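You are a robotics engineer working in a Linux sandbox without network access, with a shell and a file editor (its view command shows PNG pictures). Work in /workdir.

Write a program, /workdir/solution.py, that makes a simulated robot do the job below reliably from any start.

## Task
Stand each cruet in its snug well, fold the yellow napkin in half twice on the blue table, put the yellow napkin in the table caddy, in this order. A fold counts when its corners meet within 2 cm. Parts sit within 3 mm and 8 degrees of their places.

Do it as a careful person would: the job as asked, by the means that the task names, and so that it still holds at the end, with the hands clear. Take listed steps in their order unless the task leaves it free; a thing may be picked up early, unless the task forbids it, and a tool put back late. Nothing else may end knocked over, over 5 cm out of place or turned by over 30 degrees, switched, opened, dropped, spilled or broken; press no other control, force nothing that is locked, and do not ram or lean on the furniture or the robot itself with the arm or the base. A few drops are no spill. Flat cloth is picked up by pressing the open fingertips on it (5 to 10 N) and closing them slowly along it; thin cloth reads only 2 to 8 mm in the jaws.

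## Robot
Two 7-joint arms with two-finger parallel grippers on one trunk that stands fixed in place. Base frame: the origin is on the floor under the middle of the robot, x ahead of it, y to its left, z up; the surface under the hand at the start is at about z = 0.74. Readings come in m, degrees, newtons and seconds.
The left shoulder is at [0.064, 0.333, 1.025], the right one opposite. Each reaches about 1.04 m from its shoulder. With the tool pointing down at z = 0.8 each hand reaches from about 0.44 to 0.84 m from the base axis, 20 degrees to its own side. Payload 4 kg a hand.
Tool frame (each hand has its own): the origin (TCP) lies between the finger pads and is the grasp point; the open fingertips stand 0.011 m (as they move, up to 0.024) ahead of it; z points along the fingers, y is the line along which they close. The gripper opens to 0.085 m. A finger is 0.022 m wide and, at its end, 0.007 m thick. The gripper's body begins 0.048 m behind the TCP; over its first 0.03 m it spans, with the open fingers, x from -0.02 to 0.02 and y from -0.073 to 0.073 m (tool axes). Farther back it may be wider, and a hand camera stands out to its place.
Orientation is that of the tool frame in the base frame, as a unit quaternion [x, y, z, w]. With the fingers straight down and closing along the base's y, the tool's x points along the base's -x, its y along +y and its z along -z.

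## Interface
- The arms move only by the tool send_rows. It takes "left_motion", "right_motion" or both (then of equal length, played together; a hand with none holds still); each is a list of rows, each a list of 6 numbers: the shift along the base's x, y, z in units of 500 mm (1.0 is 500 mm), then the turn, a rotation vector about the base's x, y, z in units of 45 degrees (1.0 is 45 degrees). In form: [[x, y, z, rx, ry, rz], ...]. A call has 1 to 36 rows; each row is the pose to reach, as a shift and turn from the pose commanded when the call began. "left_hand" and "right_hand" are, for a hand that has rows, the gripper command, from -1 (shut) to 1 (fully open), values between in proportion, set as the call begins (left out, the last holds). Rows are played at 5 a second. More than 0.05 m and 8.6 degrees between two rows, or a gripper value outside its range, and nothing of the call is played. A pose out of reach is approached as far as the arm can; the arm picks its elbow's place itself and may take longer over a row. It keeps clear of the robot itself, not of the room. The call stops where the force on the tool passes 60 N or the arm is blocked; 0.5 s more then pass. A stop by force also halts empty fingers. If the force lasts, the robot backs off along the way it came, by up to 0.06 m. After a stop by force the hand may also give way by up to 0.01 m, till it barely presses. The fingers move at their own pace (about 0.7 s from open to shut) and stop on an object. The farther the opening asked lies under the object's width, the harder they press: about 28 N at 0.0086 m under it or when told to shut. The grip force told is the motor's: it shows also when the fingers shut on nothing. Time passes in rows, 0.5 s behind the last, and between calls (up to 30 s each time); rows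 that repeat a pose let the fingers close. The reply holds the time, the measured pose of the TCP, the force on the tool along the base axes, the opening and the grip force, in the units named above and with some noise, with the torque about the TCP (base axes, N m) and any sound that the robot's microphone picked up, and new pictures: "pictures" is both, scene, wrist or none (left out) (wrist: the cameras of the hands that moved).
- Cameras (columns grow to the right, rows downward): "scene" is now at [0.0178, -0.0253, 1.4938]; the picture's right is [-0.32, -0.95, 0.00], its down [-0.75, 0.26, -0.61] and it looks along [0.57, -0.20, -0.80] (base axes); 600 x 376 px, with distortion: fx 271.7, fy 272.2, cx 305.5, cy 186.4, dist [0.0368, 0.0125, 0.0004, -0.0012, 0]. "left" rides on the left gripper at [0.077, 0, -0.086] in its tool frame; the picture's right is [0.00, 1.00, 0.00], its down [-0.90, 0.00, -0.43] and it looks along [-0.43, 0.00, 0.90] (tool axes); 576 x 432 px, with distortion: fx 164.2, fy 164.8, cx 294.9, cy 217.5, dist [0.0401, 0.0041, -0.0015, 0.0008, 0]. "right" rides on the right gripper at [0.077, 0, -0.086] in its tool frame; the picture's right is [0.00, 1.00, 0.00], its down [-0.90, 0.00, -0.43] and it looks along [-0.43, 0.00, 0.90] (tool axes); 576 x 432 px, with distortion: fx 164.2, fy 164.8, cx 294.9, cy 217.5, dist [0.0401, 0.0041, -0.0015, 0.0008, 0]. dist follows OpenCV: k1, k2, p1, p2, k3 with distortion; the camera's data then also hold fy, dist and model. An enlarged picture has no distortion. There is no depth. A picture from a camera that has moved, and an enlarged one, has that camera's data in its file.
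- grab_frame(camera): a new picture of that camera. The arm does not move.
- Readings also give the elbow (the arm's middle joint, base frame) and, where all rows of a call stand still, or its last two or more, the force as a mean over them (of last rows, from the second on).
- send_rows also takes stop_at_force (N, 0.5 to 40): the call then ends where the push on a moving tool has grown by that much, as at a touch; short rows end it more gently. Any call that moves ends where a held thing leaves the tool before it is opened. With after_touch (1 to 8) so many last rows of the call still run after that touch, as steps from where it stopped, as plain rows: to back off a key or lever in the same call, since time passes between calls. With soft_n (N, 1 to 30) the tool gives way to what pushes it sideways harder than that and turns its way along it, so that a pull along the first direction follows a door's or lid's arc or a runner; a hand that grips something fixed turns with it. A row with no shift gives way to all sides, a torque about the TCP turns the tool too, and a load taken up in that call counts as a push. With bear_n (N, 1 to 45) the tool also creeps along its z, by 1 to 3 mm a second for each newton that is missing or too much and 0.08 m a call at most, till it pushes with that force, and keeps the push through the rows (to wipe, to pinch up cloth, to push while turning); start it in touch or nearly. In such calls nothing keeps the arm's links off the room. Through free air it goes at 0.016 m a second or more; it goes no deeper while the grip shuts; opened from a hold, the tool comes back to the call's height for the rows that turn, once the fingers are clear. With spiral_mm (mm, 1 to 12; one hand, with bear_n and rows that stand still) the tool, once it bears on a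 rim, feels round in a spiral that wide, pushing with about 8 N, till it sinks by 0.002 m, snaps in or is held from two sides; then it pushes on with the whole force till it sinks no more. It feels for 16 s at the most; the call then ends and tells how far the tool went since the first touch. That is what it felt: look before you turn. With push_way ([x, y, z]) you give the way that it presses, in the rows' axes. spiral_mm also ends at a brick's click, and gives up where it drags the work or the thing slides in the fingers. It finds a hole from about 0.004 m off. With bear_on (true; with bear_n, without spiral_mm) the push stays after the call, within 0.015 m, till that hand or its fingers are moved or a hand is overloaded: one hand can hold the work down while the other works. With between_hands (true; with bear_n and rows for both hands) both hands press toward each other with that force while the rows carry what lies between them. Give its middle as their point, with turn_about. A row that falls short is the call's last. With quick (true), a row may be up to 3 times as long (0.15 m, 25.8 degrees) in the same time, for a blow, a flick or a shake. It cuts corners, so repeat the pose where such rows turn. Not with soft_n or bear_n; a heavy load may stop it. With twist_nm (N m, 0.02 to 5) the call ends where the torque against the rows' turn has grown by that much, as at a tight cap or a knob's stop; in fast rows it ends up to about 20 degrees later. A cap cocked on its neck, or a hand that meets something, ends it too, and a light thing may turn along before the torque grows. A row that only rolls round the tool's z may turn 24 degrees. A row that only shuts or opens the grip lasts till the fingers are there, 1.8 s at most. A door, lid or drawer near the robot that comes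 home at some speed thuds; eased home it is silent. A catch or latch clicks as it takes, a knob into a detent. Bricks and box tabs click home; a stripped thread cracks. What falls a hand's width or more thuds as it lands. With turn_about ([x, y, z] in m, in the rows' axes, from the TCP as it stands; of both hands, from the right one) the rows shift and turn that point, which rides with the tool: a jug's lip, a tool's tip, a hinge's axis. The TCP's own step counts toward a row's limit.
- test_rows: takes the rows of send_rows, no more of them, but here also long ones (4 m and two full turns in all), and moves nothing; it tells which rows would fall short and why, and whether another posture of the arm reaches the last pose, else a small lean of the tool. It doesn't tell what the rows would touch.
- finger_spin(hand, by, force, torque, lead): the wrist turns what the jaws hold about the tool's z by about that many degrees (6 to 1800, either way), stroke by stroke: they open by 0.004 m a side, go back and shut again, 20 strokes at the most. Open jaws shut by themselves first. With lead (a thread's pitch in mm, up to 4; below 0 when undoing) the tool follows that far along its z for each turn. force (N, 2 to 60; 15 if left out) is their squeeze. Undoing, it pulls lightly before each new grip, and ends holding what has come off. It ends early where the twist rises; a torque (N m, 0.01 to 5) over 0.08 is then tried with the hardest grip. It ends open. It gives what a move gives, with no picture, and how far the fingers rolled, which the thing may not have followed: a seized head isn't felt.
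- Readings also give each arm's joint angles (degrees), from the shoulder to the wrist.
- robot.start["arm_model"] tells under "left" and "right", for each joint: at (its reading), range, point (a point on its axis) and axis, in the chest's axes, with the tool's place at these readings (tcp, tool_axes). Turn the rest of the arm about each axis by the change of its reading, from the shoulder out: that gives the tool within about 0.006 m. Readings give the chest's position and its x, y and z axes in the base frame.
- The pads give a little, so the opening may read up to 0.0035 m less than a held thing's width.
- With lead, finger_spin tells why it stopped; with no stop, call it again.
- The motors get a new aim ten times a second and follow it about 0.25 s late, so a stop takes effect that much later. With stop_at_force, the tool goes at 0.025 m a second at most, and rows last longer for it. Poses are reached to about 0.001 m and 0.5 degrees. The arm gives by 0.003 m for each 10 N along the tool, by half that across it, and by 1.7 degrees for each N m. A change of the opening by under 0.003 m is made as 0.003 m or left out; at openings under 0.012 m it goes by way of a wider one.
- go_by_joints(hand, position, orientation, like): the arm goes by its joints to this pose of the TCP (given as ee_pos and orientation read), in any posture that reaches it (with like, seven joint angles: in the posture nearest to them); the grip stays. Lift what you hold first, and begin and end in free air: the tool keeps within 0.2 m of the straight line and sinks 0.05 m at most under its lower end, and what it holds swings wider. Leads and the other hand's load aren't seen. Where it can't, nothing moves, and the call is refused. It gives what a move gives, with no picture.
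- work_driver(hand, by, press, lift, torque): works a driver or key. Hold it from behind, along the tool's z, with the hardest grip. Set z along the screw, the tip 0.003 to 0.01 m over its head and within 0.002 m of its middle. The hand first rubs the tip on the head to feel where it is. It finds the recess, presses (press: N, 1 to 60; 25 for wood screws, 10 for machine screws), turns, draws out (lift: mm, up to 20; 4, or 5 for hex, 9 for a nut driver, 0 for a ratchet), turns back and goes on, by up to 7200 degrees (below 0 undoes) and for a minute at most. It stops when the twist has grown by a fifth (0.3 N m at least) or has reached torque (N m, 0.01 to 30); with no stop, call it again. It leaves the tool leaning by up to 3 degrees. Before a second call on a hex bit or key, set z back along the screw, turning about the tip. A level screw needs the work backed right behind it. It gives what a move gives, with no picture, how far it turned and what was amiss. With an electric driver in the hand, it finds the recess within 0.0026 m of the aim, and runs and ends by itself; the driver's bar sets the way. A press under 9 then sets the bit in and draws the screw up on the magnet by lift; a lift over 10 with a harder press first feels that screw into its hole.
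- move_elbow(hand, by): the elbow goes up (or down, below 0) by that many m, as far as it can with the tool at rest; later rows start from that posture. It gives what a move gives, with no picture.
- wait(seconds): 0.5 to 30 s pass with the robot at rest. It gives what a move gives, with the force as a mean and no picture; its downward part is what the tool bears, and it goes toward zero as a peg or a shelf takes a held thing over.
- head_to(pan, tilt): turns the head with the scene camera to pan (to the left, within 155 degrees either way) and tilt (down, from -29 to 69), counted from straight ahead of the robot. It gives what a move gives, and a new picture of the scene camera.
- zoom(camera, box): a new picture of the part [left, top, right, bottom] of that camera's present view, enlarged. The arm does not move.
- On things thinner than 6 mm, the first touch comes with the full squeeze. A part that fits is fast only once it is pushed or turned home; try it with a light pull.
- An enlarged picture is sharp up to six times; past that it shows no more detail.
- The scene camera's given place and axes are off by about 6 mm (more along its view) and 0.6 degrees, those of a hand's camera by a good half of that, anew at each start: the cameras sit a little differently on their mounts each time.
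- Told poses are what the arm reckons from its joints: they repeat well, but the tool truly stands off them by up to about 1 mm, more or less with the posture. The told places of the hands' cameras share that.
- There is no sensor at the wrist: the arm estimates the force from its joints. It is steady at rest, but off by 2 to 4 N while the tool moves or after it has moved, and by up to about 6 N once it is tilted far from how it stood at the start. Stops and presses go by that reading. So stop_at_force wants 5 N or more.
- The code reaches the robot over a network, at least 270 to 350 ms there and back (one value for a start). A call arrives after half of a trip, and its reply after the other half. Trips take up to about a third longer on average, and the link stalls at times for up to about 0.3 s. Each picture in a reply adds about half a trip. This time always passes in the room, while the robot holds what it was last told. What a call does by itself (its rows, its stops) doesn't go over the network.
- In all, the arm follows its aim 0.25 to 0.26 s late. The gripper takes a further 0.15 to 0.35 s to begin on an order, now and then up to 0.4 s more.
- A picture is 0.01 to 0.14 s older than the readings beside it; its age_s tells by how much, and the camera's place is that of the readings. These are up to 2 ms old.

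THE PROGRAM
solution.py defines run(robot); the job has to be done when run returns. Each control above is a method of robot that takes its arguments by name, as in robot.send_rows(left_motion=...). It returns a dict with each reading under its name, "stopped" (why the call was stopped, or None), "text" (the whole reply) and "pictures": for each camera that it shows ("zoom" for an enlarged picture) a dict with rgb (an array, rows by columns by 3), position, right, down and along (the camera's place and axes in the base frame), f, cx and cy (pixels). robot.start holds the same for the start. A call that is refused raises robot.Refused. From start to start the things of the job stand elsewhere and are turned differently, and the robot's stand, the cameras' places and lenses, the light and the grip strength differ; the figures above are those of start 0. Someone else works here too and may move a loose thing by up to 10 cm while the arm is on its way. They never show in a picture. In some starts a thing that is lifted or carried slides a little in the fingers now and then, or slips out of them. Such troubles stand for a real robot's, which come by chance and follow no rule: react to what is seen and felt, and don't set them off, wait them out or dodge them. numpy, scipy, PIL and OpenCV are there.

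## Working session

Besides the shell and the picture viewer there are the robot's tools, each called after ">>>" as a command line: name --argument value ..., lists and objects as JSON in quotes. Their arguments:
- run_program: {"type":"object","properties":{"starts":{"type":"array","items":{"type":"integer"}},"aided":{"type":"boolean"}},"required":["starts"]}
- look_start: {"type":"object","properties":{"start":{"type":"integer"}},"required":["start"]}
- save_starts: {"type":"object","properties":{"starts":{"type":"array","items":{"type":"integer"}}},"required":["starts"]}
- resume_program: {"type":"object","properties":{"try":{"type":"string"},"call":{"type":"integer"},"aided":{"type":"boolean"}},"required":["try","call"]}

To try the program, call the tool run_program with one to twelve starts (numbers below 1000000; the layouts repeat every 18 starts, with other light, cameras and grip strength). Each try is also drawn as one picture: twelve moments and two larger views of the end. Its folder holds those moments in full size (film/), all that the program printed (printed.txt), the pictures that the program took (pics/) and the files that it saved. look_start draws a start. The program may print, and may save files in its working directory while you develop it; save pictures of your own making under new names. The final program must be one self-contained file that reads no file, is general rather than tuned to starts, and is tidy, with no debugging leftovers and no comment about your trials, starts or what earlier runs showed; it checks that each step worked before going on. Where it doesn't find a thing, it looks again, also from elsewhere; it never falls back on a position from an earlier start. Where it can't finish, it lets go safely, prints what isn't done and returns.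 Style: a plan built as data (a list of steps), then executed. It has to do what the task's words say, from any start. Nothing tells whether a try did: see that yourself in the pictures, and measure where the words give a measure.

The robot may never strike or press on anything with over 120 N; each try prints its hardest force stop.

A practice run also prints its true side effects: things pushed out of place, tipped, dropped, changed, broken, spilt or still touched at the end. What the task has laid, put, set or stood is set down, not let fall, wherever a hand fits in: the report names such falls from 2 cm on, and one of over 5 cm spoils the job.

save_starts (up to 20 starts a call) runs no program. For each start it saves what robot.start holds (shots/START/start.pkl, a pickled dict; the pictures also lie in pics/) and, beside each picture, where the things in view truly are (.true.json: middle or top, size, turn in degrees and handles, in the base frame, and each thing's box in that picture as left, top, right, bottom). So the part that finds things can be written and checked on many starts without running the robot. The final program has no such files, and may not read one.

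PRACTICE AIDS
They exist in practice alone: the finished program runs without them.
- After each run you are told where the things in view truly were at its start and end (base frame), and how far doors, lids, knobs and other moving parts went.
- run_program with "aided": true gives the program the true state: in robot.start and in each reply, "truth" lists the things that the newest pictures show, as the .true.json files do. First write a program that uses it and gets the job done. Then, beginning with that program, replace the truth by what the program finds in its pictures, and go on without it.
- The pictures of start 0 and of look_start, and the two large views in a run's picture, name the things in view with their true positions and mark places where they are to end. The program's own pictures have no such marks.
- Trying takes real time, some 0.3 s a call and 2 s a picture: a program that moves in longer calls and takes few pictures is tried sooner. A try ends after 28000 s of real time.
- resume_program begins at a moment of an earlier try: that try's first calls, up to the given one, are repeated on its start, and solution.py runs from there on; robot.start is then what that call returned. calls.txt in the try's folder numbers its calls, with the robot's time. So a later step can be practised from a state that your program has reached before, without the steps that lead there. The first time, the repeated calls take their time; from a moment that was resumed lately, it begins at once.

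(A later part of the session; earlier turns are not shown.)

```bash
cd /workdir; cat src/cruets.py | head -330
```

```text
# ---------------------------------------------------------------- what is known, and looking

PARKED = {"left": (np.array([0.32, 0.42, 1.10]), tool(20, 0)), "right": (np.array([0.33, -0.72, 1.08]), tool(-50, 0))}
TRAY_FLOOR = 0.746


class Job:
    """The robot and what it has found out about the table."""

    def __init__(self, robot):
        self.rig = Rig(robot)
        self.table = None
        self.caddy = None
        self.stances = {}
        self.seated = set()
        self.last_seen = None
        self.held = None
        self.edge = None
        self.head_edge = None
        self.lane = None
        self.hold = None

    def on_table(self, point):
        """How far inside the table's outline a point lies."""
        return cv2.pointPolygonTest(self.table, (float(point[0]), float(point[1])), True)

    def standing(self, cruet):
        return Stance(self.caddy.well(cruet), UP) if cruet in self.seated else self.stances[cruet]

    def posts(self, but=None):
        """The cruets as upright cylinders: rows of x, y, radius and height of the top."""
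        return np.array([post for cruet in self.stances if cruet != but
                         for post in posts_of(cruet, self.standing(cruet))]).reshape(-1, 4)


def posts_of(cruet, stance):
    corners = profile(cruet)[2:-1]
    if not stance.upright():
        return [(*(stance.foot + stance.axis * h)[:2], cruet.diameter / 2, stance.foot[2] + cruet.diameter / 2)
                for h in np.arange(0.005, cruet.height, 0.01)]
    steps = [(r, h) for low, high in zip(corners, corners[1:]) for r, h in np.linspace(low, high, 3)]
    return [(*stance.foot[:2], r, stance.foot[2] + h) for r, h in steps]


def park(job, *hands):
    for hand in hands:
        if not job.rig.arrived(hand, PARKED[hand], 0.03):
            job.rig.swing(hand, PARKED[hand])


def view_table(job):
    """The head camera's picture of the whole table, with both arms out of the way."""
    park(job, *HANDS)
    DEV.tag = "table"  #dbg
    return job.rig.look("scene", at_height(job.table.mean(0), TABLE_Z), 0.6)


def find_table(job):
    park(job, *HANDS)
    for pan in (0, -45, 45):
        job.rig.turn_head(heading(pan) * 0.7 + UP * TABLE_Z)
        DEV.tag = "room"  #dbg
        job.table = spot_table(job.rig.look("scene", heading(pan) * 0.7 + UP * TABLE_Z, 2.0))
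        if job.table is not None:
            job.rig.turn_head(at_height((job.table.min(0) + job.table.max(0)) / 2, TABLE_Z) * [0.85, 1, 1])
            outline_now = spot_table(view_table(job))
            job.table = job.table if outline_now is None else outline_now
            return
    raise Failure("no blue table is in sight")


def find_caddy(job):
    """Find the caddy roughly, with the head camera."""
    yaws = np.arange(0, 360, 3) if job.caddy is None else job.caddy.yaw + np.arange(-45, 46, 2)
    caddy, score = spot_caddy(view_table(job), Chart(job.table.min(0) - 0.1, job.table.max(0) + 0.1, 0.003), yaws)
    DEV.log("caddy", caddy, score)  #dbg
    if score < 0.7:
        raise Failure("the caddy is not in sight")
    if job.caddy is None or norm(caddy.point(0, WELL_ROW, 0) - job.caddy.point(0, WELL_ROW, 0)) > 0.025:
        job.caddy = caddy


def view_wells(job, tilt=45, roll=180, distance=0.26):
    middle = job.caddy.point(0, WELL_ROW, CADDY_TOP)
    job.rig.swing("right", viewpoint(middle, distance, job.rig.arms["right"].bearing(middle), tilt, roll))
    DEV.tag = "wells"  #dbg
    return job.rig.look("right", middle, 0.17)


def measure_wells(job):
    """Look at the wells from four sides, for the caddy's place and the right camera's true mounting."""
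    find_caddy(job)
    job.rig.camera_errors["right"] = np.zeros(6)
    views = [view_wells(job, *angles) for angles in ((45, 100, 0.28), (58, 180, 0.36), (45, 260, 0.28), (40, 180, 0.28))]
    guess, _ = spot_caddy(views[-1], Chart.around(job.caddy, 0.2, 0.002), job.caddy.yaw + np.arange(-6, 7, 1.5))
    caddy, error, share = fit_caddy(views, guess, CRUETS, True, (0.005, 0.005, 0.003, 0.002, 0.001))
    DEV.log("calibrated", caddy, error * 1000, share)  #dbg
    if share < 0.55:
        raise Failure("the views of the wells do not agree")
    job.caddy, job.rig.camera_errors["right"] = caddy, error


def track_caddy(job, view, cruet):
    """Bring the caddy's place up to date from a close view; tells whether the cruet's well was seen."""
    for wide in (False, True):
        guess = job.caddy
        if wide:
            guess, _ = spot_caddy(view, Chart.around(guess, 0.3, 0.002), guess.yaw + np.arange(-20, 21, 1.5))
        caddy = fit_caddy([view], guess, CRUETS)[0]
        caddy, _, share = fit_caddy([view], caddy, [cruet], spans=(0.001,))
        DEV.log("track", wide, np.array(caddy) - job.caddy, share)  #dbg
        if share > 0.5:
            job.caddy = caddy
            return True
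    return False


def ground_under(views, cruet, foot):
    """The height of what a cruet stands on: the blue table, or else a tray."""
    ring = at_height(foot, TABLE_Z) + heading(np.arange(0, 360, 15)) * (cruet.diameter / 2 + 0.003)
    blue = np.mean([blueness(sample(view.rgb, view.pixels(ring)[None])) > 0.05 for view in views])
    return TABLE_Z if blue > 0.25 else TRAY_FLOOR


def standing_matches(views, cruet, spot):
    """Where the views show the cruet standing, as (score, stance)."""
    for score, stance in spot_cruet(views, cruet, Chart.around(spot, 0.23, 0.002), TABLE_Z + 0.004):
        foot = at_height(stance.foot, ground_under(views, cruet, stance.foot))
        stance, share = fit_cruet(views, cruet, Stance(foot, UP), (0.003, 0.003, 0.0002), 0.02)
        if score > 0.6 and share > 0.55:
            yield score, stance


def lying_matches(views, cruet, spot):
    """Where the views show the cruet lying on its side, as (score, stance)."""
    height, axes = TABLE_Z + 0.004 + cruet.diameter / 2, heading(np.arange(0, 360, 12))
    for _, stance in spot_cruet(views[1:2], cruet, Chart.around(spot, 0.23, 0.003), height, axes, 12):
        stance, share = fit_cruet(views, cruet, stance, (0.005, 0.005, 0.005), 8, (0.006, 0.004, 0.003, 0.002, 0.001))
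        score = match_score(views, cruet, stance)
        if score > 0.7 and share > 0.6:
            yield score, stance


def survey(job, cruets, spot):
    """Look at a spot from three sides with the right hand, and note which of the cruets are there."""
    rig, spot = job.rig, at_height(spot, 0.77)
    views, matches = [], []
    for turn, tilt in ((-40, 28), (0, 15), (40, 28)):
        rig.swing("right", viewpoint(spot, 0.36, rig.arms["right"].bearing(spot) + turn, tilt))
        DEV.tag = "survey"  #dbg
        views.append(rig.look("right", spot, 0.22))
    for cruet in cruets:
        found = list(standing_matches(views, cruet, spot))
        if all(score < 0.85 for score, _ in found):
            found += lying_matches(views, cruet, spot)
        matches += [(score, cruet, stance) for score, stance in found]
    for score, cruet, stance in sorted(matches, key=lambda match: -match[0]):
        middle = stance.point(cruet.height / 2)
        crowded = np.any(norm(job.posts()[:, :2] - middle[:2]) < job.posts()[:, 2] + cruet.diameter / 4)
        DEV.log("match", cruet.name, round(score, 2), stance, crowded, DEV.off(cruet, stance))  #dbg
        if cruet not in job.stances and not crowded and job.on_table(middle) > -0.02:
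            job.stances[cruet] = stance
            if stance.upright() and norm(stance.foot - job.caddy.well(cruet)) < 0.004:
                job.seated.add(cruet)


def likely_spot(job, cruets):
    """The middle of the group of places at which the head camera sees a likeness of these cruets."""
    view, chart = view_table(job), Chart(job.table.min(0), job.table.max(0), 0.003)
    hints = np.array([stance.foot for cruet in cruets for _, stance in spot_cruet([view], cruet, chart, TABLE_Z, count=1)])
    if not len(hints):
        return at_height(job.table.mean(0), TABLE_Z)
    hints = hints[norm(hints - hints[norm(hints[:, None] - hints).sum(1).argmin()]) < 0.3]
    return (hints.min(0) + hints.max(0)) / 2


def find_cruets(job):
    """Find all cruets whose place is not known: first where they are likely to be, then all over the table."""
    def missing():
        return [cruet for cruet in CRUETS if cruet not in job.stances]

    if not missing():
        return
    first = likely_spot(job, missing()) if job.last_seen is None else job.last_seen
    low, high = job.table.min(0), job.table.max(0)
    spots = [np.array([low[0] + x, y, TABLE_Z]) for x in (0.13, 0.38) for y in np.linspace(low[1] + 0.15, high[1] - 0.15, 3)]
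    for spot in [first] + sorted(spots, key=lambda spot: norm(spot - first)):
        survey(job, missing(), spot)
        if not missing():
            return
    raise Failure("not found: " + ", ".join(cruet.name for cruet in missing()))


# ---------------------------------------------------------------- choosing how to hold a cruet

GRASP_HEIGHT, FALLEN_GRASP_HEIGHT = 0.048, 0.033
PICK_PLAY, PLACE_PLAY = 0.014, 0.006
TILTS = (-33, 72)
Choice = namedtuple("Choice", "merit room pose")
Carry = namedtuple("Carry", "merit room tilt pick place")


def hand_spheres(gap):
    """The hand as spheres in the tool frame: rows of x, y, z and radius."""
    half, tip = gap / 2, tip_reach(gap)
    links = ((0.007, 0.004, 0.004, 0.005), (0.007, 0.004, 0.014, 0.005), (0.007, 0.004, 0.024, 0.005),
             (0.005, 0.007, 0.034, 0.009), (0.009, 0.008, 0.047, 0.011), (0.004, 0.022, 0.050, 0.010))
    finger = [(side * x, half + y, tip - back, r) for x, y, back, r in links for side in (1, -1)]
    finger += [(0, half / 2 + 0.042, -0.058, 0.013), (0, 0.058, -0.08, 0.014)]
    body = [(0, 0, z, 0.04) for z in (-0.10, -0.13)] + [(0, 0, z, 0.048) for z in (-0.17, -0.21, -0.26, -0.31)]
    camera = [(0.08, y, -0.10, 0.03) for y in (-0.02, 0, 0.02)]
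    return np.array(finger + [(x, -y, z, r) for x, y, z, r in finger] + body + camera)


def loaded_spheres(held):
    """The hand together with its cruet, which may have slid down a little."""
    radius = held.cruet.diameter / 2
    load = [(*held.stance.point(h), radius) for h in np.linspace(radius - 0.015, held.cruet.height - radius, 5)]
    return np.vstack([hand_spheres(held.cruet.diameter + PLACE_PLAY), load])


def clearance(pose, spheres, posts):
    """The least distance between spheres that ride on the tool and upright cylinders."""
    if not len(posts):
        return 1.0
    centres = (pose[0] + pose[1].apply(spheres[:, :3]))[:, None]
    beside, above = norm(centres[..., :2] - posts[:, :2]) - posts[:, 2], centres[..., 2] - posts[:, 3]
    distance = np.hypot(np.maximum(beside, 0), np.maximum(above, 0)) + np.minimum(np.maximum(beside, above), 0)
    return float((distance - spheres[:, 3:]).min())


def choose_pose(job, options, spheres, posts):
    """Of pairs of a cost and a pose, the pose within reach that leaves the right hand most room for its cost."""
    arm, choices = job.rig.arms["right"], []
    for cost, pose in options:
        if 0.30 < arm.stretch(pose) < WRIST_REACH + 0.02:
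            room, strain = clearance(pose, spheres, posts), max(0, arm.stretch(pose) - WRIST_REACH + 0.005)
            choices.append(Choice(min(room, 0.012) + 3 * min(room + 0.002, 0) - cost - 0.15 * strain, room, pose))
    for merit, room, pose in sorted(choices, key=lambda choice: -choice.merit):
        postures = [arm.solve((pose[0] + UP * lift, pose[1])) for lift in (0, 0.12)]
        if all(joints is not None for joints in postures):
            straight_wrist = max(0, 25 - min(joints[5] for joints in postures))
            return Choice(merit - 1e-4 * straight_wrist, room, pose)
    return Choice(-1.0, -1.0, None)


def plan_carry(job, cruet):
    """The tilt and the two headings that leave the hand most room at the standing cruet and at its well."""
    def choose(foot, tilt, play):
        bearing = job.rig.arms["right"].bearing(foot)
        options = [(abs(turn) * 3e-5, (foot + UP * GRASP_HEIGHT, tool(bearing + turn, tilt))) for turn in range(-80, 81, 5)]
        return choose_pose(job, options, hand_spheres(cruet.diameter + play), job.posts(cruet))

    carries = []
    for tilt in range(30 if cruet.necked else 14, 56, 8):
        pick, place = choose(job.stances[cruet].foot, tilt, PICK_PLAY), choose(job.caddy.well(cruet), tilt, PLACE_PLAY)
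        merit = min(pick.merit, place.merit) + 0.3 * max(pick.merit, place.merit) - tilt * 2e-5
        carries.append(Carry(merit, min(pick.room, place.room), tilt, pick.pose, place.pose))
    return max(carries, key=lambda carry: carry.merit)


def next_cruet(job):
    """Narrow ones first, so that no tall one stands beside the next well, unless one is hemmed in."""
    rooms = {}
    for cruet in CRUETS:
        if cruet not in job.seated and max(rooms.values(), default=0) < 0.005:
            rooms[cruet] = plan_carry(job, cruet).room
    return max(rooms, key=rooms.get)


def plan_fallen_grasp(job, cruet):
    """A grasp from above on a lying cruet, if possible leaning toward its top so that it can be stood up."""
    stance, gap, options = job.stances[cruet], cruet.diameter + PICK_PLAY, []
    tips = np.array([(x, y, tip_reach(gap)) for x in (-0.011, 0.011) for y in (-gap / 2 - 0.007, gap / 2 + 0.007)])
    for side, tilt, lean, depth in product((0, 180), range(-30, 51, 10), range(-24, 25, 8), (0.011, 0.005)):
        turn = Rotation.from_rotvec(stance.axis * lean, degrees=True) * tool(angle_of(stance.axis) + side, tilt)
        fingers = turn.apply(UP)
        back = max(tip_reach(gap) - depth, (0.002 - cruet.diameter / 2 - turn.apply(tips)[:, 2].min()) / -fingers[2])
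        bite, stands_at = tip_reach(gap) - back, tilt_of(turn.inv().apply(stance.axis))
        if bite > 0.002 and min(abs(stands_at), abs(stands_at - 90), abs(stands_at + 90)) < 60:
            cost = 0.5 * (0.011 - bite) + 1e-4 * abs(lean) + 5e-5 * abs(tilt) + 0.008 * (not TILTS[0] < stands_at < TILTS[1])
            options.append((cost, (stance.point(FALLEN_GRASP_HEIGHT) - fingers * back, turn)))
    return choose_pose(job, options, hand_spheres(gap), np.vstack([job.posts(cruet), job.caddy.walls()]))


def plan_setting_aside(job):
    """A pose that stands the held cruet on the caddy's floor, or else lays it there ready to be stood up."""
    arm, (cruet, stance), options = job.rig.arms["right"], job.held[:2], []
    for along, across, pitch, turned in product((-0.07, 0, 0.07), (-0.075, -0.02), (0, 90, -90), range(-180, 180, 15)):
        spot, tilt = job.caddy.point(along, across, CADDY_FLOOR), tilt_of(stance.axis) + pitch
        turn = tool(arm.bearing(spot) + turned, tilt)
        if not TILTS[0] < tilt < TILTS[1]:
            continue
        if not pitch:
            options.append((3e-5 * abs(turned) + 0.01 * arm.stretch((spot, turn)), (spot - turn.apply(stance.foot), turn)))
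        elif arm.stretch((spot + UP * 0.03, tool(angle_of(turn.apply(stance.axis)), -25))) < WRIST_REACH - 0.01:
            middle = spot + UP * cruet.diameter / 2
            options.append((0.03 + 1e-5 * abs(turned), (middle - turn.apply(stance.point(cruet.height / 2)), turn)))
    return choose_pose(job, options, loaded_spheres(job.held), np.vstack([job.posts(cruet), job.caddy.walls()]))


# ---------------------------------------------------------------- standing the cruets in their wells

# The held cruet's stance in tool axes, and how the hand's camera saw it there, as (stance, share).
Held = namedtuple("Held", "cruet stance seen")


def sight_cruet(job, cruet, stance, within):
    """Look for a cruet within some distance of where it should be; returns its stance or None."""
    view = job.rig.look("right", stance.point(cruet.height / 2), 0.07 + within)
    for score, match in spot_cruet([view], cruet, Chart.around(stance.foot, within, 0.001), stance.foot[2], [stance.axis], 2):
        match, share = fit_cruet([view], cruet, match, (0.003, 0.003, 0.0001), 0.02 if stance.upright() else 1.0)
        DEV.log("sight", cruet.name, round(score, 2), round(share, 2), (match.foot - stance.foot) * 1000, DEV.off(cruet, match))  #dbg
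        if score > 0.4 and share > (0.45 if score > 0.9 else 0.6):
            return match
    return None


def close_view(job, cruet, stance):
    return job.rig.look("right", stance.point(cruet.height * 0.7), 0.05 if stance.upright() else 0.07)


def refit_cruet(view, cruet, stance):
    """The cruet's exact stance from right above it, or None if it is not there."""
    match, share = fit_cruet([view], cruet, stance, (0.003, 0.003, 0.0001), 0.02, (0.004, 0.003, 0.002, 0.001))
    DEV.log("refit", cruet.name, round(share, 2), (match.foot - stance.foot) * 1000, DEV.off(cruet, match))  #dbg
    return match if share > (0.5 if stance.upright() else 0.35) and norm(match.foot - stance.foot) < 0.006 else None
```

```bash
cd /workdir; sed -n 330,540p src/cruets.py; cat src/main.py src/dev.py src/x13.py src/x14.py
```

```text
def fit_in_hand(job, view, cruet, stance):
    return fit_cruet([view.within(job.rig.pose("right"))], cruet, stance, (0.004, 0.001, 0.004), 3)


def lose(job, cruet, spot, why):
    """Note that a cruet has to be looked for, and give up this attempt."""
    job.stances.pop(cruet, None)
    job.held, job.last_seen = None, spot
    raise Failure(f"the {cruet.name} cruet {why}")


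def reach_for(job, cruet, grasp, way_up):
    """Bring the open fingers around a cruet from `way_up`, following it with the camera."""
    rig, stance, turn = job.rig, job.stances[cruet], grasp[1]
    offset, gone = grasp[0] - stance.foot, "is no longer where it was"
    stance = sight_cruet(job, cruet, stance, 0.01) or lose(job, cruet, stance.foot, gone)
    over = (stance.foot + offset + way_up, turn)
    if not stance.upright():
        rig.swing("right", raised(over, FREE_Z))
    rig.move("right", raised(over, 0.90), over, grip=cruet.diameter + PICK_PLAY)
    DEV.tag = cruet.name + "_near"  #dbg
    if not rig.arrived("right", over):
        raise Failure(f"the hand does not get over the {cruet.name} cruet")
    stance = refit_cruet(close_view(job, cruet, stance), cruet, stance) or lose(job, cruet, stance.foot, gone)
    job.stances[cruet], grasp = stance, (stance.foot + offset, turn)
    if rig.move("right", (grasp[0] + way_up, turn), grasp, step=0.02, stop_at_force=9):
        rig.shift("right", UP * 0.001)
    DEV.tag = cruet.name + "_open"  #dbg
    if not rig.arrived("right", grasp, 0.005 if stance.upright() else 0.012):
        lose(job, cruet, stance.foot, "is not between the fingers")
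    if refit_cruet(close_view(job, cruet, stance), cruet, stance) is None:
        lose(job, cruet, stance.foot, gone)


def close_on(job, cruet):
    """Shut the fingers on a cruet and note how it sits in them; tells whether they hold it alone."""
    rig, stance = job.rig, job.stances[cruet]
    rig.grip("right", 0.0)
    if abs(rig.gap("right") - cruet.diameter + 0.0007) > 0.002:
        rig.grip("right", cruet.diameter + PICK_PLAY)
        return False
    DEV.tag = cruet.name + "_held"  #dbg
    view, (p, r) = close_view(job, cruet, stance), rig.pose("right")
    stance = refit_cruet(view, cruet, stance) or stance
    stance = Stance(r.inv().apply(stance.foot - p), r.inv().apply(stance.axis))
    job.held = Held(cruet, stance, fit_in_hand(job, view, cruet, stance))
    return True


def pick_standing(job, cruet):
    rig, foot, carry = job.rig, job.stances[cruet].foot, plan_carry(job, cruet)
    DEV.log("PLAN", cruet.name, round(carry.room, 4), carry.tilt); DEV.tag = cruet.name + "_hover"  #dbg
    if carry.room < -0.004:
        raise Failure(f"there is no room for the hand at the {cruet.name} cruet")
    rig.swing("right", viewpoint(foot + UP * 0.03, 0.30, yaw_of(carry.pick[1]), min(carry.tilt, 25)))
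    rig.grip("right", FULL_GAP)
    reach_for(job, cruet, carry.pick, UP * (cruet.height + 0.03 - GRASP_HEIGHT))
    if not close_on(job, cruet):
        lose(job, cruet, foot, "was not grasped")
    return carry


def pick_fallen(job, cruet):
    """Grasp a lying cruet; where the fingers catch a rim along with it, take it a little higher."""
    rig, middle, choice = job.rig, job.stances[cruet].point(cruet.height / 2), plan_fallen_grasp(job, cruet)
    DEV.fallen(job, cruet, choice); DEV.tag = cruet.name + "_fallen"  #dbg
    if choice.room < -0.002:
        raise Failure(f"there is no room for the hand at the fallen {cruet.name} cruet")
    rig.swing("right", viewpoint(middle, 0.30, rig.arms["right"].bearing(middle), 20))
    rig.grip("right", FULL_GAP)
    way_up = unit(np.cross(job.stances[cruet].axis, choice.pose[1].apply([0, 1, 0])))
    reach_for(job, cruet, choice.pose, way_up * np.sign(way_up[2]) * 0.06)
    for _ in range(3):
        if close_on(job, cruet):
            return
        rig.shift("right", UP * 0.004)
    lose(job, cruet, middle, "was not grasped")


def check_hold(job):
    if job.rig.gap("right") < job.held.cruet.diameter - 0.005:
        lose(job, job.held.cruet, job.rig.pose("right")[0], "slipped out of the fingers")


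def check_slide(job):
    """See whether the held cruet still sits in the fingers as it did; a small slide is allowed for."""
    (cruet, stance, (before, share_before)), (p, r) = job.held, job.rig.pose("right")
    DEV.tag = cruet.name + "_slide"  #dbg
    view = close_view(job, cruet, Stance(p + r.apply(stance.foot), UP))
    now, share = fit_in_hand(job, view, cruet, stance)
    slide, turned = now.foot - before.foot, tilt_of(now.axis) - tilt_of(before.axis)
    DEV.slide(job, r.apply(slide), turned, share_before, share)  #dbg
    if norm(slide) > 0.006 or abs(turned) > 3.5 or share < share_before - 0.25:
        raise Failure(f"the {cruet.name} cruet has shifted in the fingers")


def carry_cruet(job, goal):
    """Take the held cruet to above `goal`, no higher than the other cruets make it necessary."""
    rig, start, posts = job.rig, job.rig.pose("right"), job.posts(job.held.cruet)
    spheres, turn = loaded_spheres(job.held), (goal[1] * start[1].inv()).as_rotvec()
    for z in np.arange(0.86, 0.95, 0.01):
        way = [(at_height(start[0] + (goal[0] - start[0]) * s, z), Rotation.from_rotvec(turn * s) * start[1])
               for s in np.linspace(0, 1, 40)]
        if min(clearance(pose, spheres, posts) for pose in way) > 0.005:
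            break
    tipped = abs(goal[1].apply(UP)[2] - start[1].apply(UP)[2]) > 0.15 or np.degrees(norm(turn)) > 150
    DEV.drop(job, way)  #dbg
    if rig.move("right", *([raised(start, 0.97)] if tipped else [way[0], way[-1]]), step=0.035, hold=2):
        rig.call("wait", seconds=1.0)
    check_hold(job)
    if not rig.arrived("right", way[-1], 0.01):
        rig.swing("right", raised(way[-1], 0.97))
        check_hold(job)


def poise_cruet(job, goal):
    """Bring the held cruet to just above the pose in which it is to be set down."""
    rig = job.rig
    rig.move("right", raised(goal, rig.pose("right")[0][2]), (goal[0] + UP * 0.045, goal[1]), step=0.03, hold=2)
    check_hold(job)
    if norm((rig.pose("right")[0] - goal[0])[:2]) > 0.003:
        raise Failure(f"the hand does not get the {job.held.cruet.name} cruet over its place")


def lower_cruet(job, goal, beyond):
    """Lower the held cruet until it bears, at most `beyond` its goal; returns how far above the goal it stopped."""
    job.rig.move("right", (goal[0] + UP * 0.04, goal[1]), (goal[0] - UP * beyond, goal[1]), step=0.01, stop_at_force=9)
    return job.rig.pose("right")[0][2] - goal[0][2]


def release_cruet(job):
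    """Open the fingers a little and lift them off; returns the stance in which the cruet was let go."""
    (cruet, stance, _), (p, r) = job.held, job.rig.pose("right")
    job.rig.grip("right", cruet.diameter + PLACE_PLAY)
    job.held = None
    job.rig.move("right", raised((p, r), CADDY_FLOOR + cruet.height + 0.05), step=0.03, hold=0)
    foot, axis = p + r.apply(stance.foot), r.apply(stance.axis)
    if axis[2] > 0.7:
        return Stance(at_height(foot, CADDY_FLOOR), UP)
    return Stance(at_height(foot, CADDY_FLOOR + cruet.diameter / 2), unit(at_height(axis, 0)))


def insert_cruet(job, carry):
    """Bring the held cruet to its well and push it home."""
    rig, (cruet, stance, _), turn = job.rig, job.held, carry.place[1]
    for back in (0.07, 0.12, 0.04, 0.10):
        before = job.caddy.well(cruet)
        carry_cruet(job, (before - heading(yaw_of(turn)) * (back + 0.002 * max(0, 40 - carry.tilt)), turn))
        DEV.tag = cruet.name + "_well"  #dbg
        if track_caddy(job, rig.look("right", at_height(before, CADDY_TOP), 0.09 if back == 0.07 else 0.2), cruet):
            if norm(job.caddy.well(cruet) - before) < 0.02:
                break
    else:
        raise Failure(f"the {cruet.name} cruet's well is not in sight")
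    goal = (job.caddy.well(cruet) - turn.apply(stance.foot), turn)
    poise_cruet(job, goal)
    check_slide(job)
    touched = lower_cruet(job, goal, 0.004)
    DEV.log("LOWERED", cruet.name, round(touched, 4))  #dbg
    down = dict(hold=2, bear_n=10, push_way=[0, 0, -1])
    if touched > 0.0155:
        rig.shift("right", np.zeros(3), spiral_mm=5, **down)
    elif touched > 0.002:
        rig.shift("right", np.zeros(3), soft_n=4, **dict(down, hold=8))
    DEV.log("SEAT", cruet.name, (rig.pose("right")[0] - goal[0]) * 1000)  #dbg
    check_hold(job)
    if rig.pose("right")[0][2] - goal[0][2] > max(0.0155, touched - 0.012):
        raise Failure(f"the {cruet.name} cruet did not go into its well")


def set_cruet_aside(job):
    """Set the held cruet down on the caddy's floor, from where it can be grasped afresh."""
    cruet, choice = job.held.cruet, plan_setting_aside(job)
    DEV.fallen(job, cruet, choice)  #dbg
    if choice.pose is None:
        raise Failure(f"there is no place in the caddy for the {cruet.name} cruet")
    carry_cruet(job, choice.pose)
    poise_cruet(job, choice.pose)
    lower_cruet(job, choice.pose, max(0.004, choice.pose[0][2] - CADDY_FLOOR - 0.03))
    job.stances[cruet] = release_cruet(job)


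def stand_cruets(job, count):
    """Stand one more cruet in its well, so that `count` of them are in place; fallen ones are stood up first."""
    find_cruets(job)
    for cruet, _ in product(CRUETS, range(3)):
        if not job.standing(cruet).upright():
            pick_fallen(job, cruet)
            set_cruet_aside(job)
    if len(job.seated) >= count:
        return
    cruet = next_cruet(job)
    carry = pick_standing(job, cruet)
    insert_cruet(job, carry)
    stance = release_cruet(job)
    job.rig.move("right", raised(viewpoint(stance.point(0.04), 0.22, yaw_of(carry.place[1]), 32), 0.90), grip=FULL_GAP)
    DEV.tag = cruet.name + "_stood"  #dbg
    if sight_cruet(job, cruet, stance, 0.005) is None:
        lose(job, cruet, stance.foot, "is not seen in its well")
    job.seated.add(cruet)


# ---------------------------------------------------------------- the plan

Step = namedtuple("Step", "goal action arguments attempts")


def build_plan():
    return [
        Step("find the blue table", find_table, (), 2),
        Step("find the caddy and its wells", measure_wells, (), 3),
        Step("find the cruets", find_cruets, (), 2),
        *(Step(f"stand cruet {number} of {len(CRUETS)} in its well", stand_cruets, (number,), 8)
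          for number in range(1, len(CRUETS) + 1)),
        Step("find the napkin", find_napkin, (), 3),
        Step("fold the napkin in half", fold_once, (), 4),
        Step("check the first fold", check_fold, (FIRST_FOLD,), 2),
        Step("turn the folded napkin", turn_strip, (), 3),
        Step("fold the napkin in half again", fold_again, (), 4),
        Step("check the second fold", check_fold, (SECOND_FOLD,), 2),
        Step("put the napkin in the caddy", put_in_caddy, (), 4),
        Step("check the napkin in the caddy", check_caddy, (), 2),
        Step("take the hands away", park, HANDS, 2),
    ]


def let_go(job):
    """Set down whatever the hands hold, and lift them clear of the table."""
    if job.hold is not None:
        job.hold.lay_back()
    if job.held is not None:
        set_cruet_aside(job)
    rise(job, HANDS)


def perform(job, step):
    """Try a step until it works or its attempts are used up; tells whether it worked."""
    troubles = (Failure, job.rig.robot.Refused)
    for _ in range(step.attempts):
        try:
            step.action(job, *step.arguments)
            return True
        except troubles as trouble:
            print(f"{step.goal}: {trouble}")
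            DEV.log("R FAIL", step.goal, trouble)  #dbg
        try:
            let_go(job)
        except troubles as trouble:
            print(f"while letting go: {trouble}")
    return False


def run(robot):
    job, plan = Job(robot), build_plan()
    DEV.truth(robot.start)  #dbg
    for index, step in enumerate(plan):
        if not perform(job, step):
            print("Not done: " + "; ".join(left.goal for left in plan[index:]))
            return
    print("Done: the cruets stand in their wells and the folded napkin lies in the caddy.")

import pickle, os
np.set_printoptions(precision=4, suppress=True, linewidth=200)
class Dev:
    def __init__(s): s.f=None; s.T={}; s.n=0; s.tag=''; s.last=None
    def log(s,*a):
        if s.f is None: s.f=open('log.txt','w')
        print(*a,file=s.f,flush=True)
    def truth(s,r):
        for t in r.get('truth') or []:
            if 'centre' in t: s.T[t['name']]=t
    def off(s,c,st):
        t=s.T.get(c.name+' cruet')
        return '' if t is None else f"err {((st.foot+st.axis*c.height/2-t['centre'])*1000).round(1)}"
    def called(s,rig,name,args,r):
        s.n+=1; s.truth(r)
        if name=='zoom':
            p=dict(r['pictures']['zoom']); p['rgb']=cv2.imencode('.png',p['rgb'][...,::-1])[1]
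            pickle.dump(dict(pic=p,cam=args['camera'],tag=s.tag,err=rig.camera_errors[args['camera']].copy(),truth=r.get('truth'),
                state={k:v for k,v in rig.state.items() if k not in('pictures','text','truth','arm_model')}),open(f'v{s.n:03d}_{s.tag}.pkl','wb'))
            s.log(s.n,'zoom',args['camera'],s.tag); return
        hs=[h for h in HANDS if h+'_motion' in args or args.get('hand')==h]
        st=rig.state
        s.log(s.n,name,'t',st['time'],{k:v for k,v in args.items() if 'motion' not in k and k not in('position','orientation','like')},
              *[f"{h} {st[h+'_ee_pos']} F {st[h+'_contact_force']} gap {st[h+'_finger_gap']} q {[round(x) for x in st[h+'_joint angles']]}" for h in hs],'STOP '+r['stopped'] if r.get('stopped') else '')
        extra=[l for l in r.get('text','').split('\n') if l.strip() and not l.startswith(('left','right','time','chest','head','truth','stopped'))]
        if extra: s.log('     ',' | '.join(extra)[:400])
DEV=Dev()
def load_view(f,corrected=True):
    d=pickle.load(open(f,'rb')); p=dict(d['pic']); p['rgb']=np.ascontiguousarray(cv2.imdecode(p['rgb'],1)[...,::-1])
    v=Rig.view_of(p); v=v.corrected(d['err']) if corrected else v
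    v.d=d; return v
import re
def start_no(): return int(re.findall(r'start(\d+)', os.getcwd())[-1])
def mm(v): return (np.array(v) * 1000).round().astype(int).tolist()
def own(job):
    c = np.array(DEV.T['yellow napkin']['own_corners']); return np.c_[job.edge.place(c), c[:, 2] - 0.74]
def spread(c): return mm(max(norm(a - b) for a in c for b in c))
def _corners(job, c):
    if 'yellow napkin' not in DEV.T: return mm(c)
    return f"{mm(c)} true {mm(own(job))}"
def _snap(job, tag):
    if 'yellow napkin' not in DEV.T: return
    old = DEV.tag; DEV.tag = old + tag; job.rig.look('scene', job.edge.point((0.15, job.lane)), 0.3); DEV.tag = old; DEV.log('R', tag, mm(own(job)))
def _napkin(n):
    if not DEV.save: return
    im = np.ascontiguousarray(n.rgb[..., ::-1] * n.seen[..., None]); cv2.drawContours(im, cv2.findContours(n.mask.astype(np.uint8), 0, 1)[0], -1, (0, 0, 255), 1)
    im[60, ::4] = (0, 255, 0); cv2.imwrite(f'n{DEV.n:03d}_{DEV.tag}.jpg', im[::-1, ::-1])
DEV.corners = _corners; DEV.snap = _snap; DEV.mm = mm; DEV.napkin = _napkin; DEV.save = 'start' in os.getcwd()
def _folded(job, n):
    t = ''
    if 'yellow napkin' in DEV.T:
        c = own(job); t = f"c1-c0 {mm(c[1] - c[0])} c2-c3 {mm(c[2] - c[3])}" + (f" c3-c0 {mm(c[3] - c[0])} spread {spread(c)}" if n.length < 0.3 else '')
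    print('fold', mm([n.length, n.width]), t); DEV.log('R fold', mm([n.length, n.width]), t)
DEV.folded = _folded
DEV.options = {}

def _fallen(job, cruet, choice):
    if choice.pose is None: DEV.log('R choice', cruet.name, None); return
    p, r = choice.pose; z = r.apply(UP)
    DEV.log('R choice', cruet.name, 'held' if job.held else 'lying', 'room', mm([choice.room]), 'at', mm(p), 'yaw', round(yaw_of(r)), 'tilt', round(tilt_of(r.inv().apply(UP))), 'lean', round(np.degrees(np.arcsin(r.apply([0, 1, 0])[2]))),
            'stands at', round(tilt_of(job.held.stance.axis if job.held else r.inv().apply(job.stances[cruet].axis))), DEV.T.get(cruet.name + ' cruet'))
DEV.fallen = _fallen
def _slide(job, slide, turned, a, b):
    c, st, _ = job.held; p, r = job.rig.pose('right'); t = DEV.T.get(c.name + ' cruet')
    DEV.log('R slide', c.name, (slide * 1000).round(1), round(turned, 1), round(a, 2), round(b, 2), '' if t is None else f"true {((t['centre'] - p - r.apply(st.point(c.height / 2))) * 1000).round(1)} tilt {t['tilt']}")
DEV.slide = _slide
DEV.drop = lambda job, way: None


def build_plan():
    return [Step("table", find_table, (), 2), Step("wells", measure_wells, (), 3), Step("find the cruets", find_cruets, (), 2),
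        *(Step(f"stand cruet {number} of {len(CRUETS)} in its well", stand_cruets, (number,), 8) for number in range(1, len(CRUETS) + 1))]
_dropped = set()
def _drop(job, way):
    c = job.held.cruet; k = CRUETS.index(c)
    if c in _dropped or (start_no() + k) % 2: return
    _dropped.add(c); rng = np.random.default_rng(start_no() * 10 + k); rig = job.rig
    d = norm(way[-1][0] - way[0][0]); s = rng.uniform(0, 0.1) / d if rng.random() < 0.75 else rng.uniform(0, 0.7)
    i = min(int(s * 39), 28); j = min(39, i + int(0.1 / d * 39))
    rig.move("right", way[0], way[i], step=0.035, hold=0)
    rig.move("right", way[j], step=0.035, hold=0, grip=c.diameter + 0.008); rig.grip("right", 0.0)
    DEV.log("R DROPPED", c.name, mm(way[i][0]))
    rig.call("wait", seconds=1.0); check_hold(job)
DEV.drop = _drop
```

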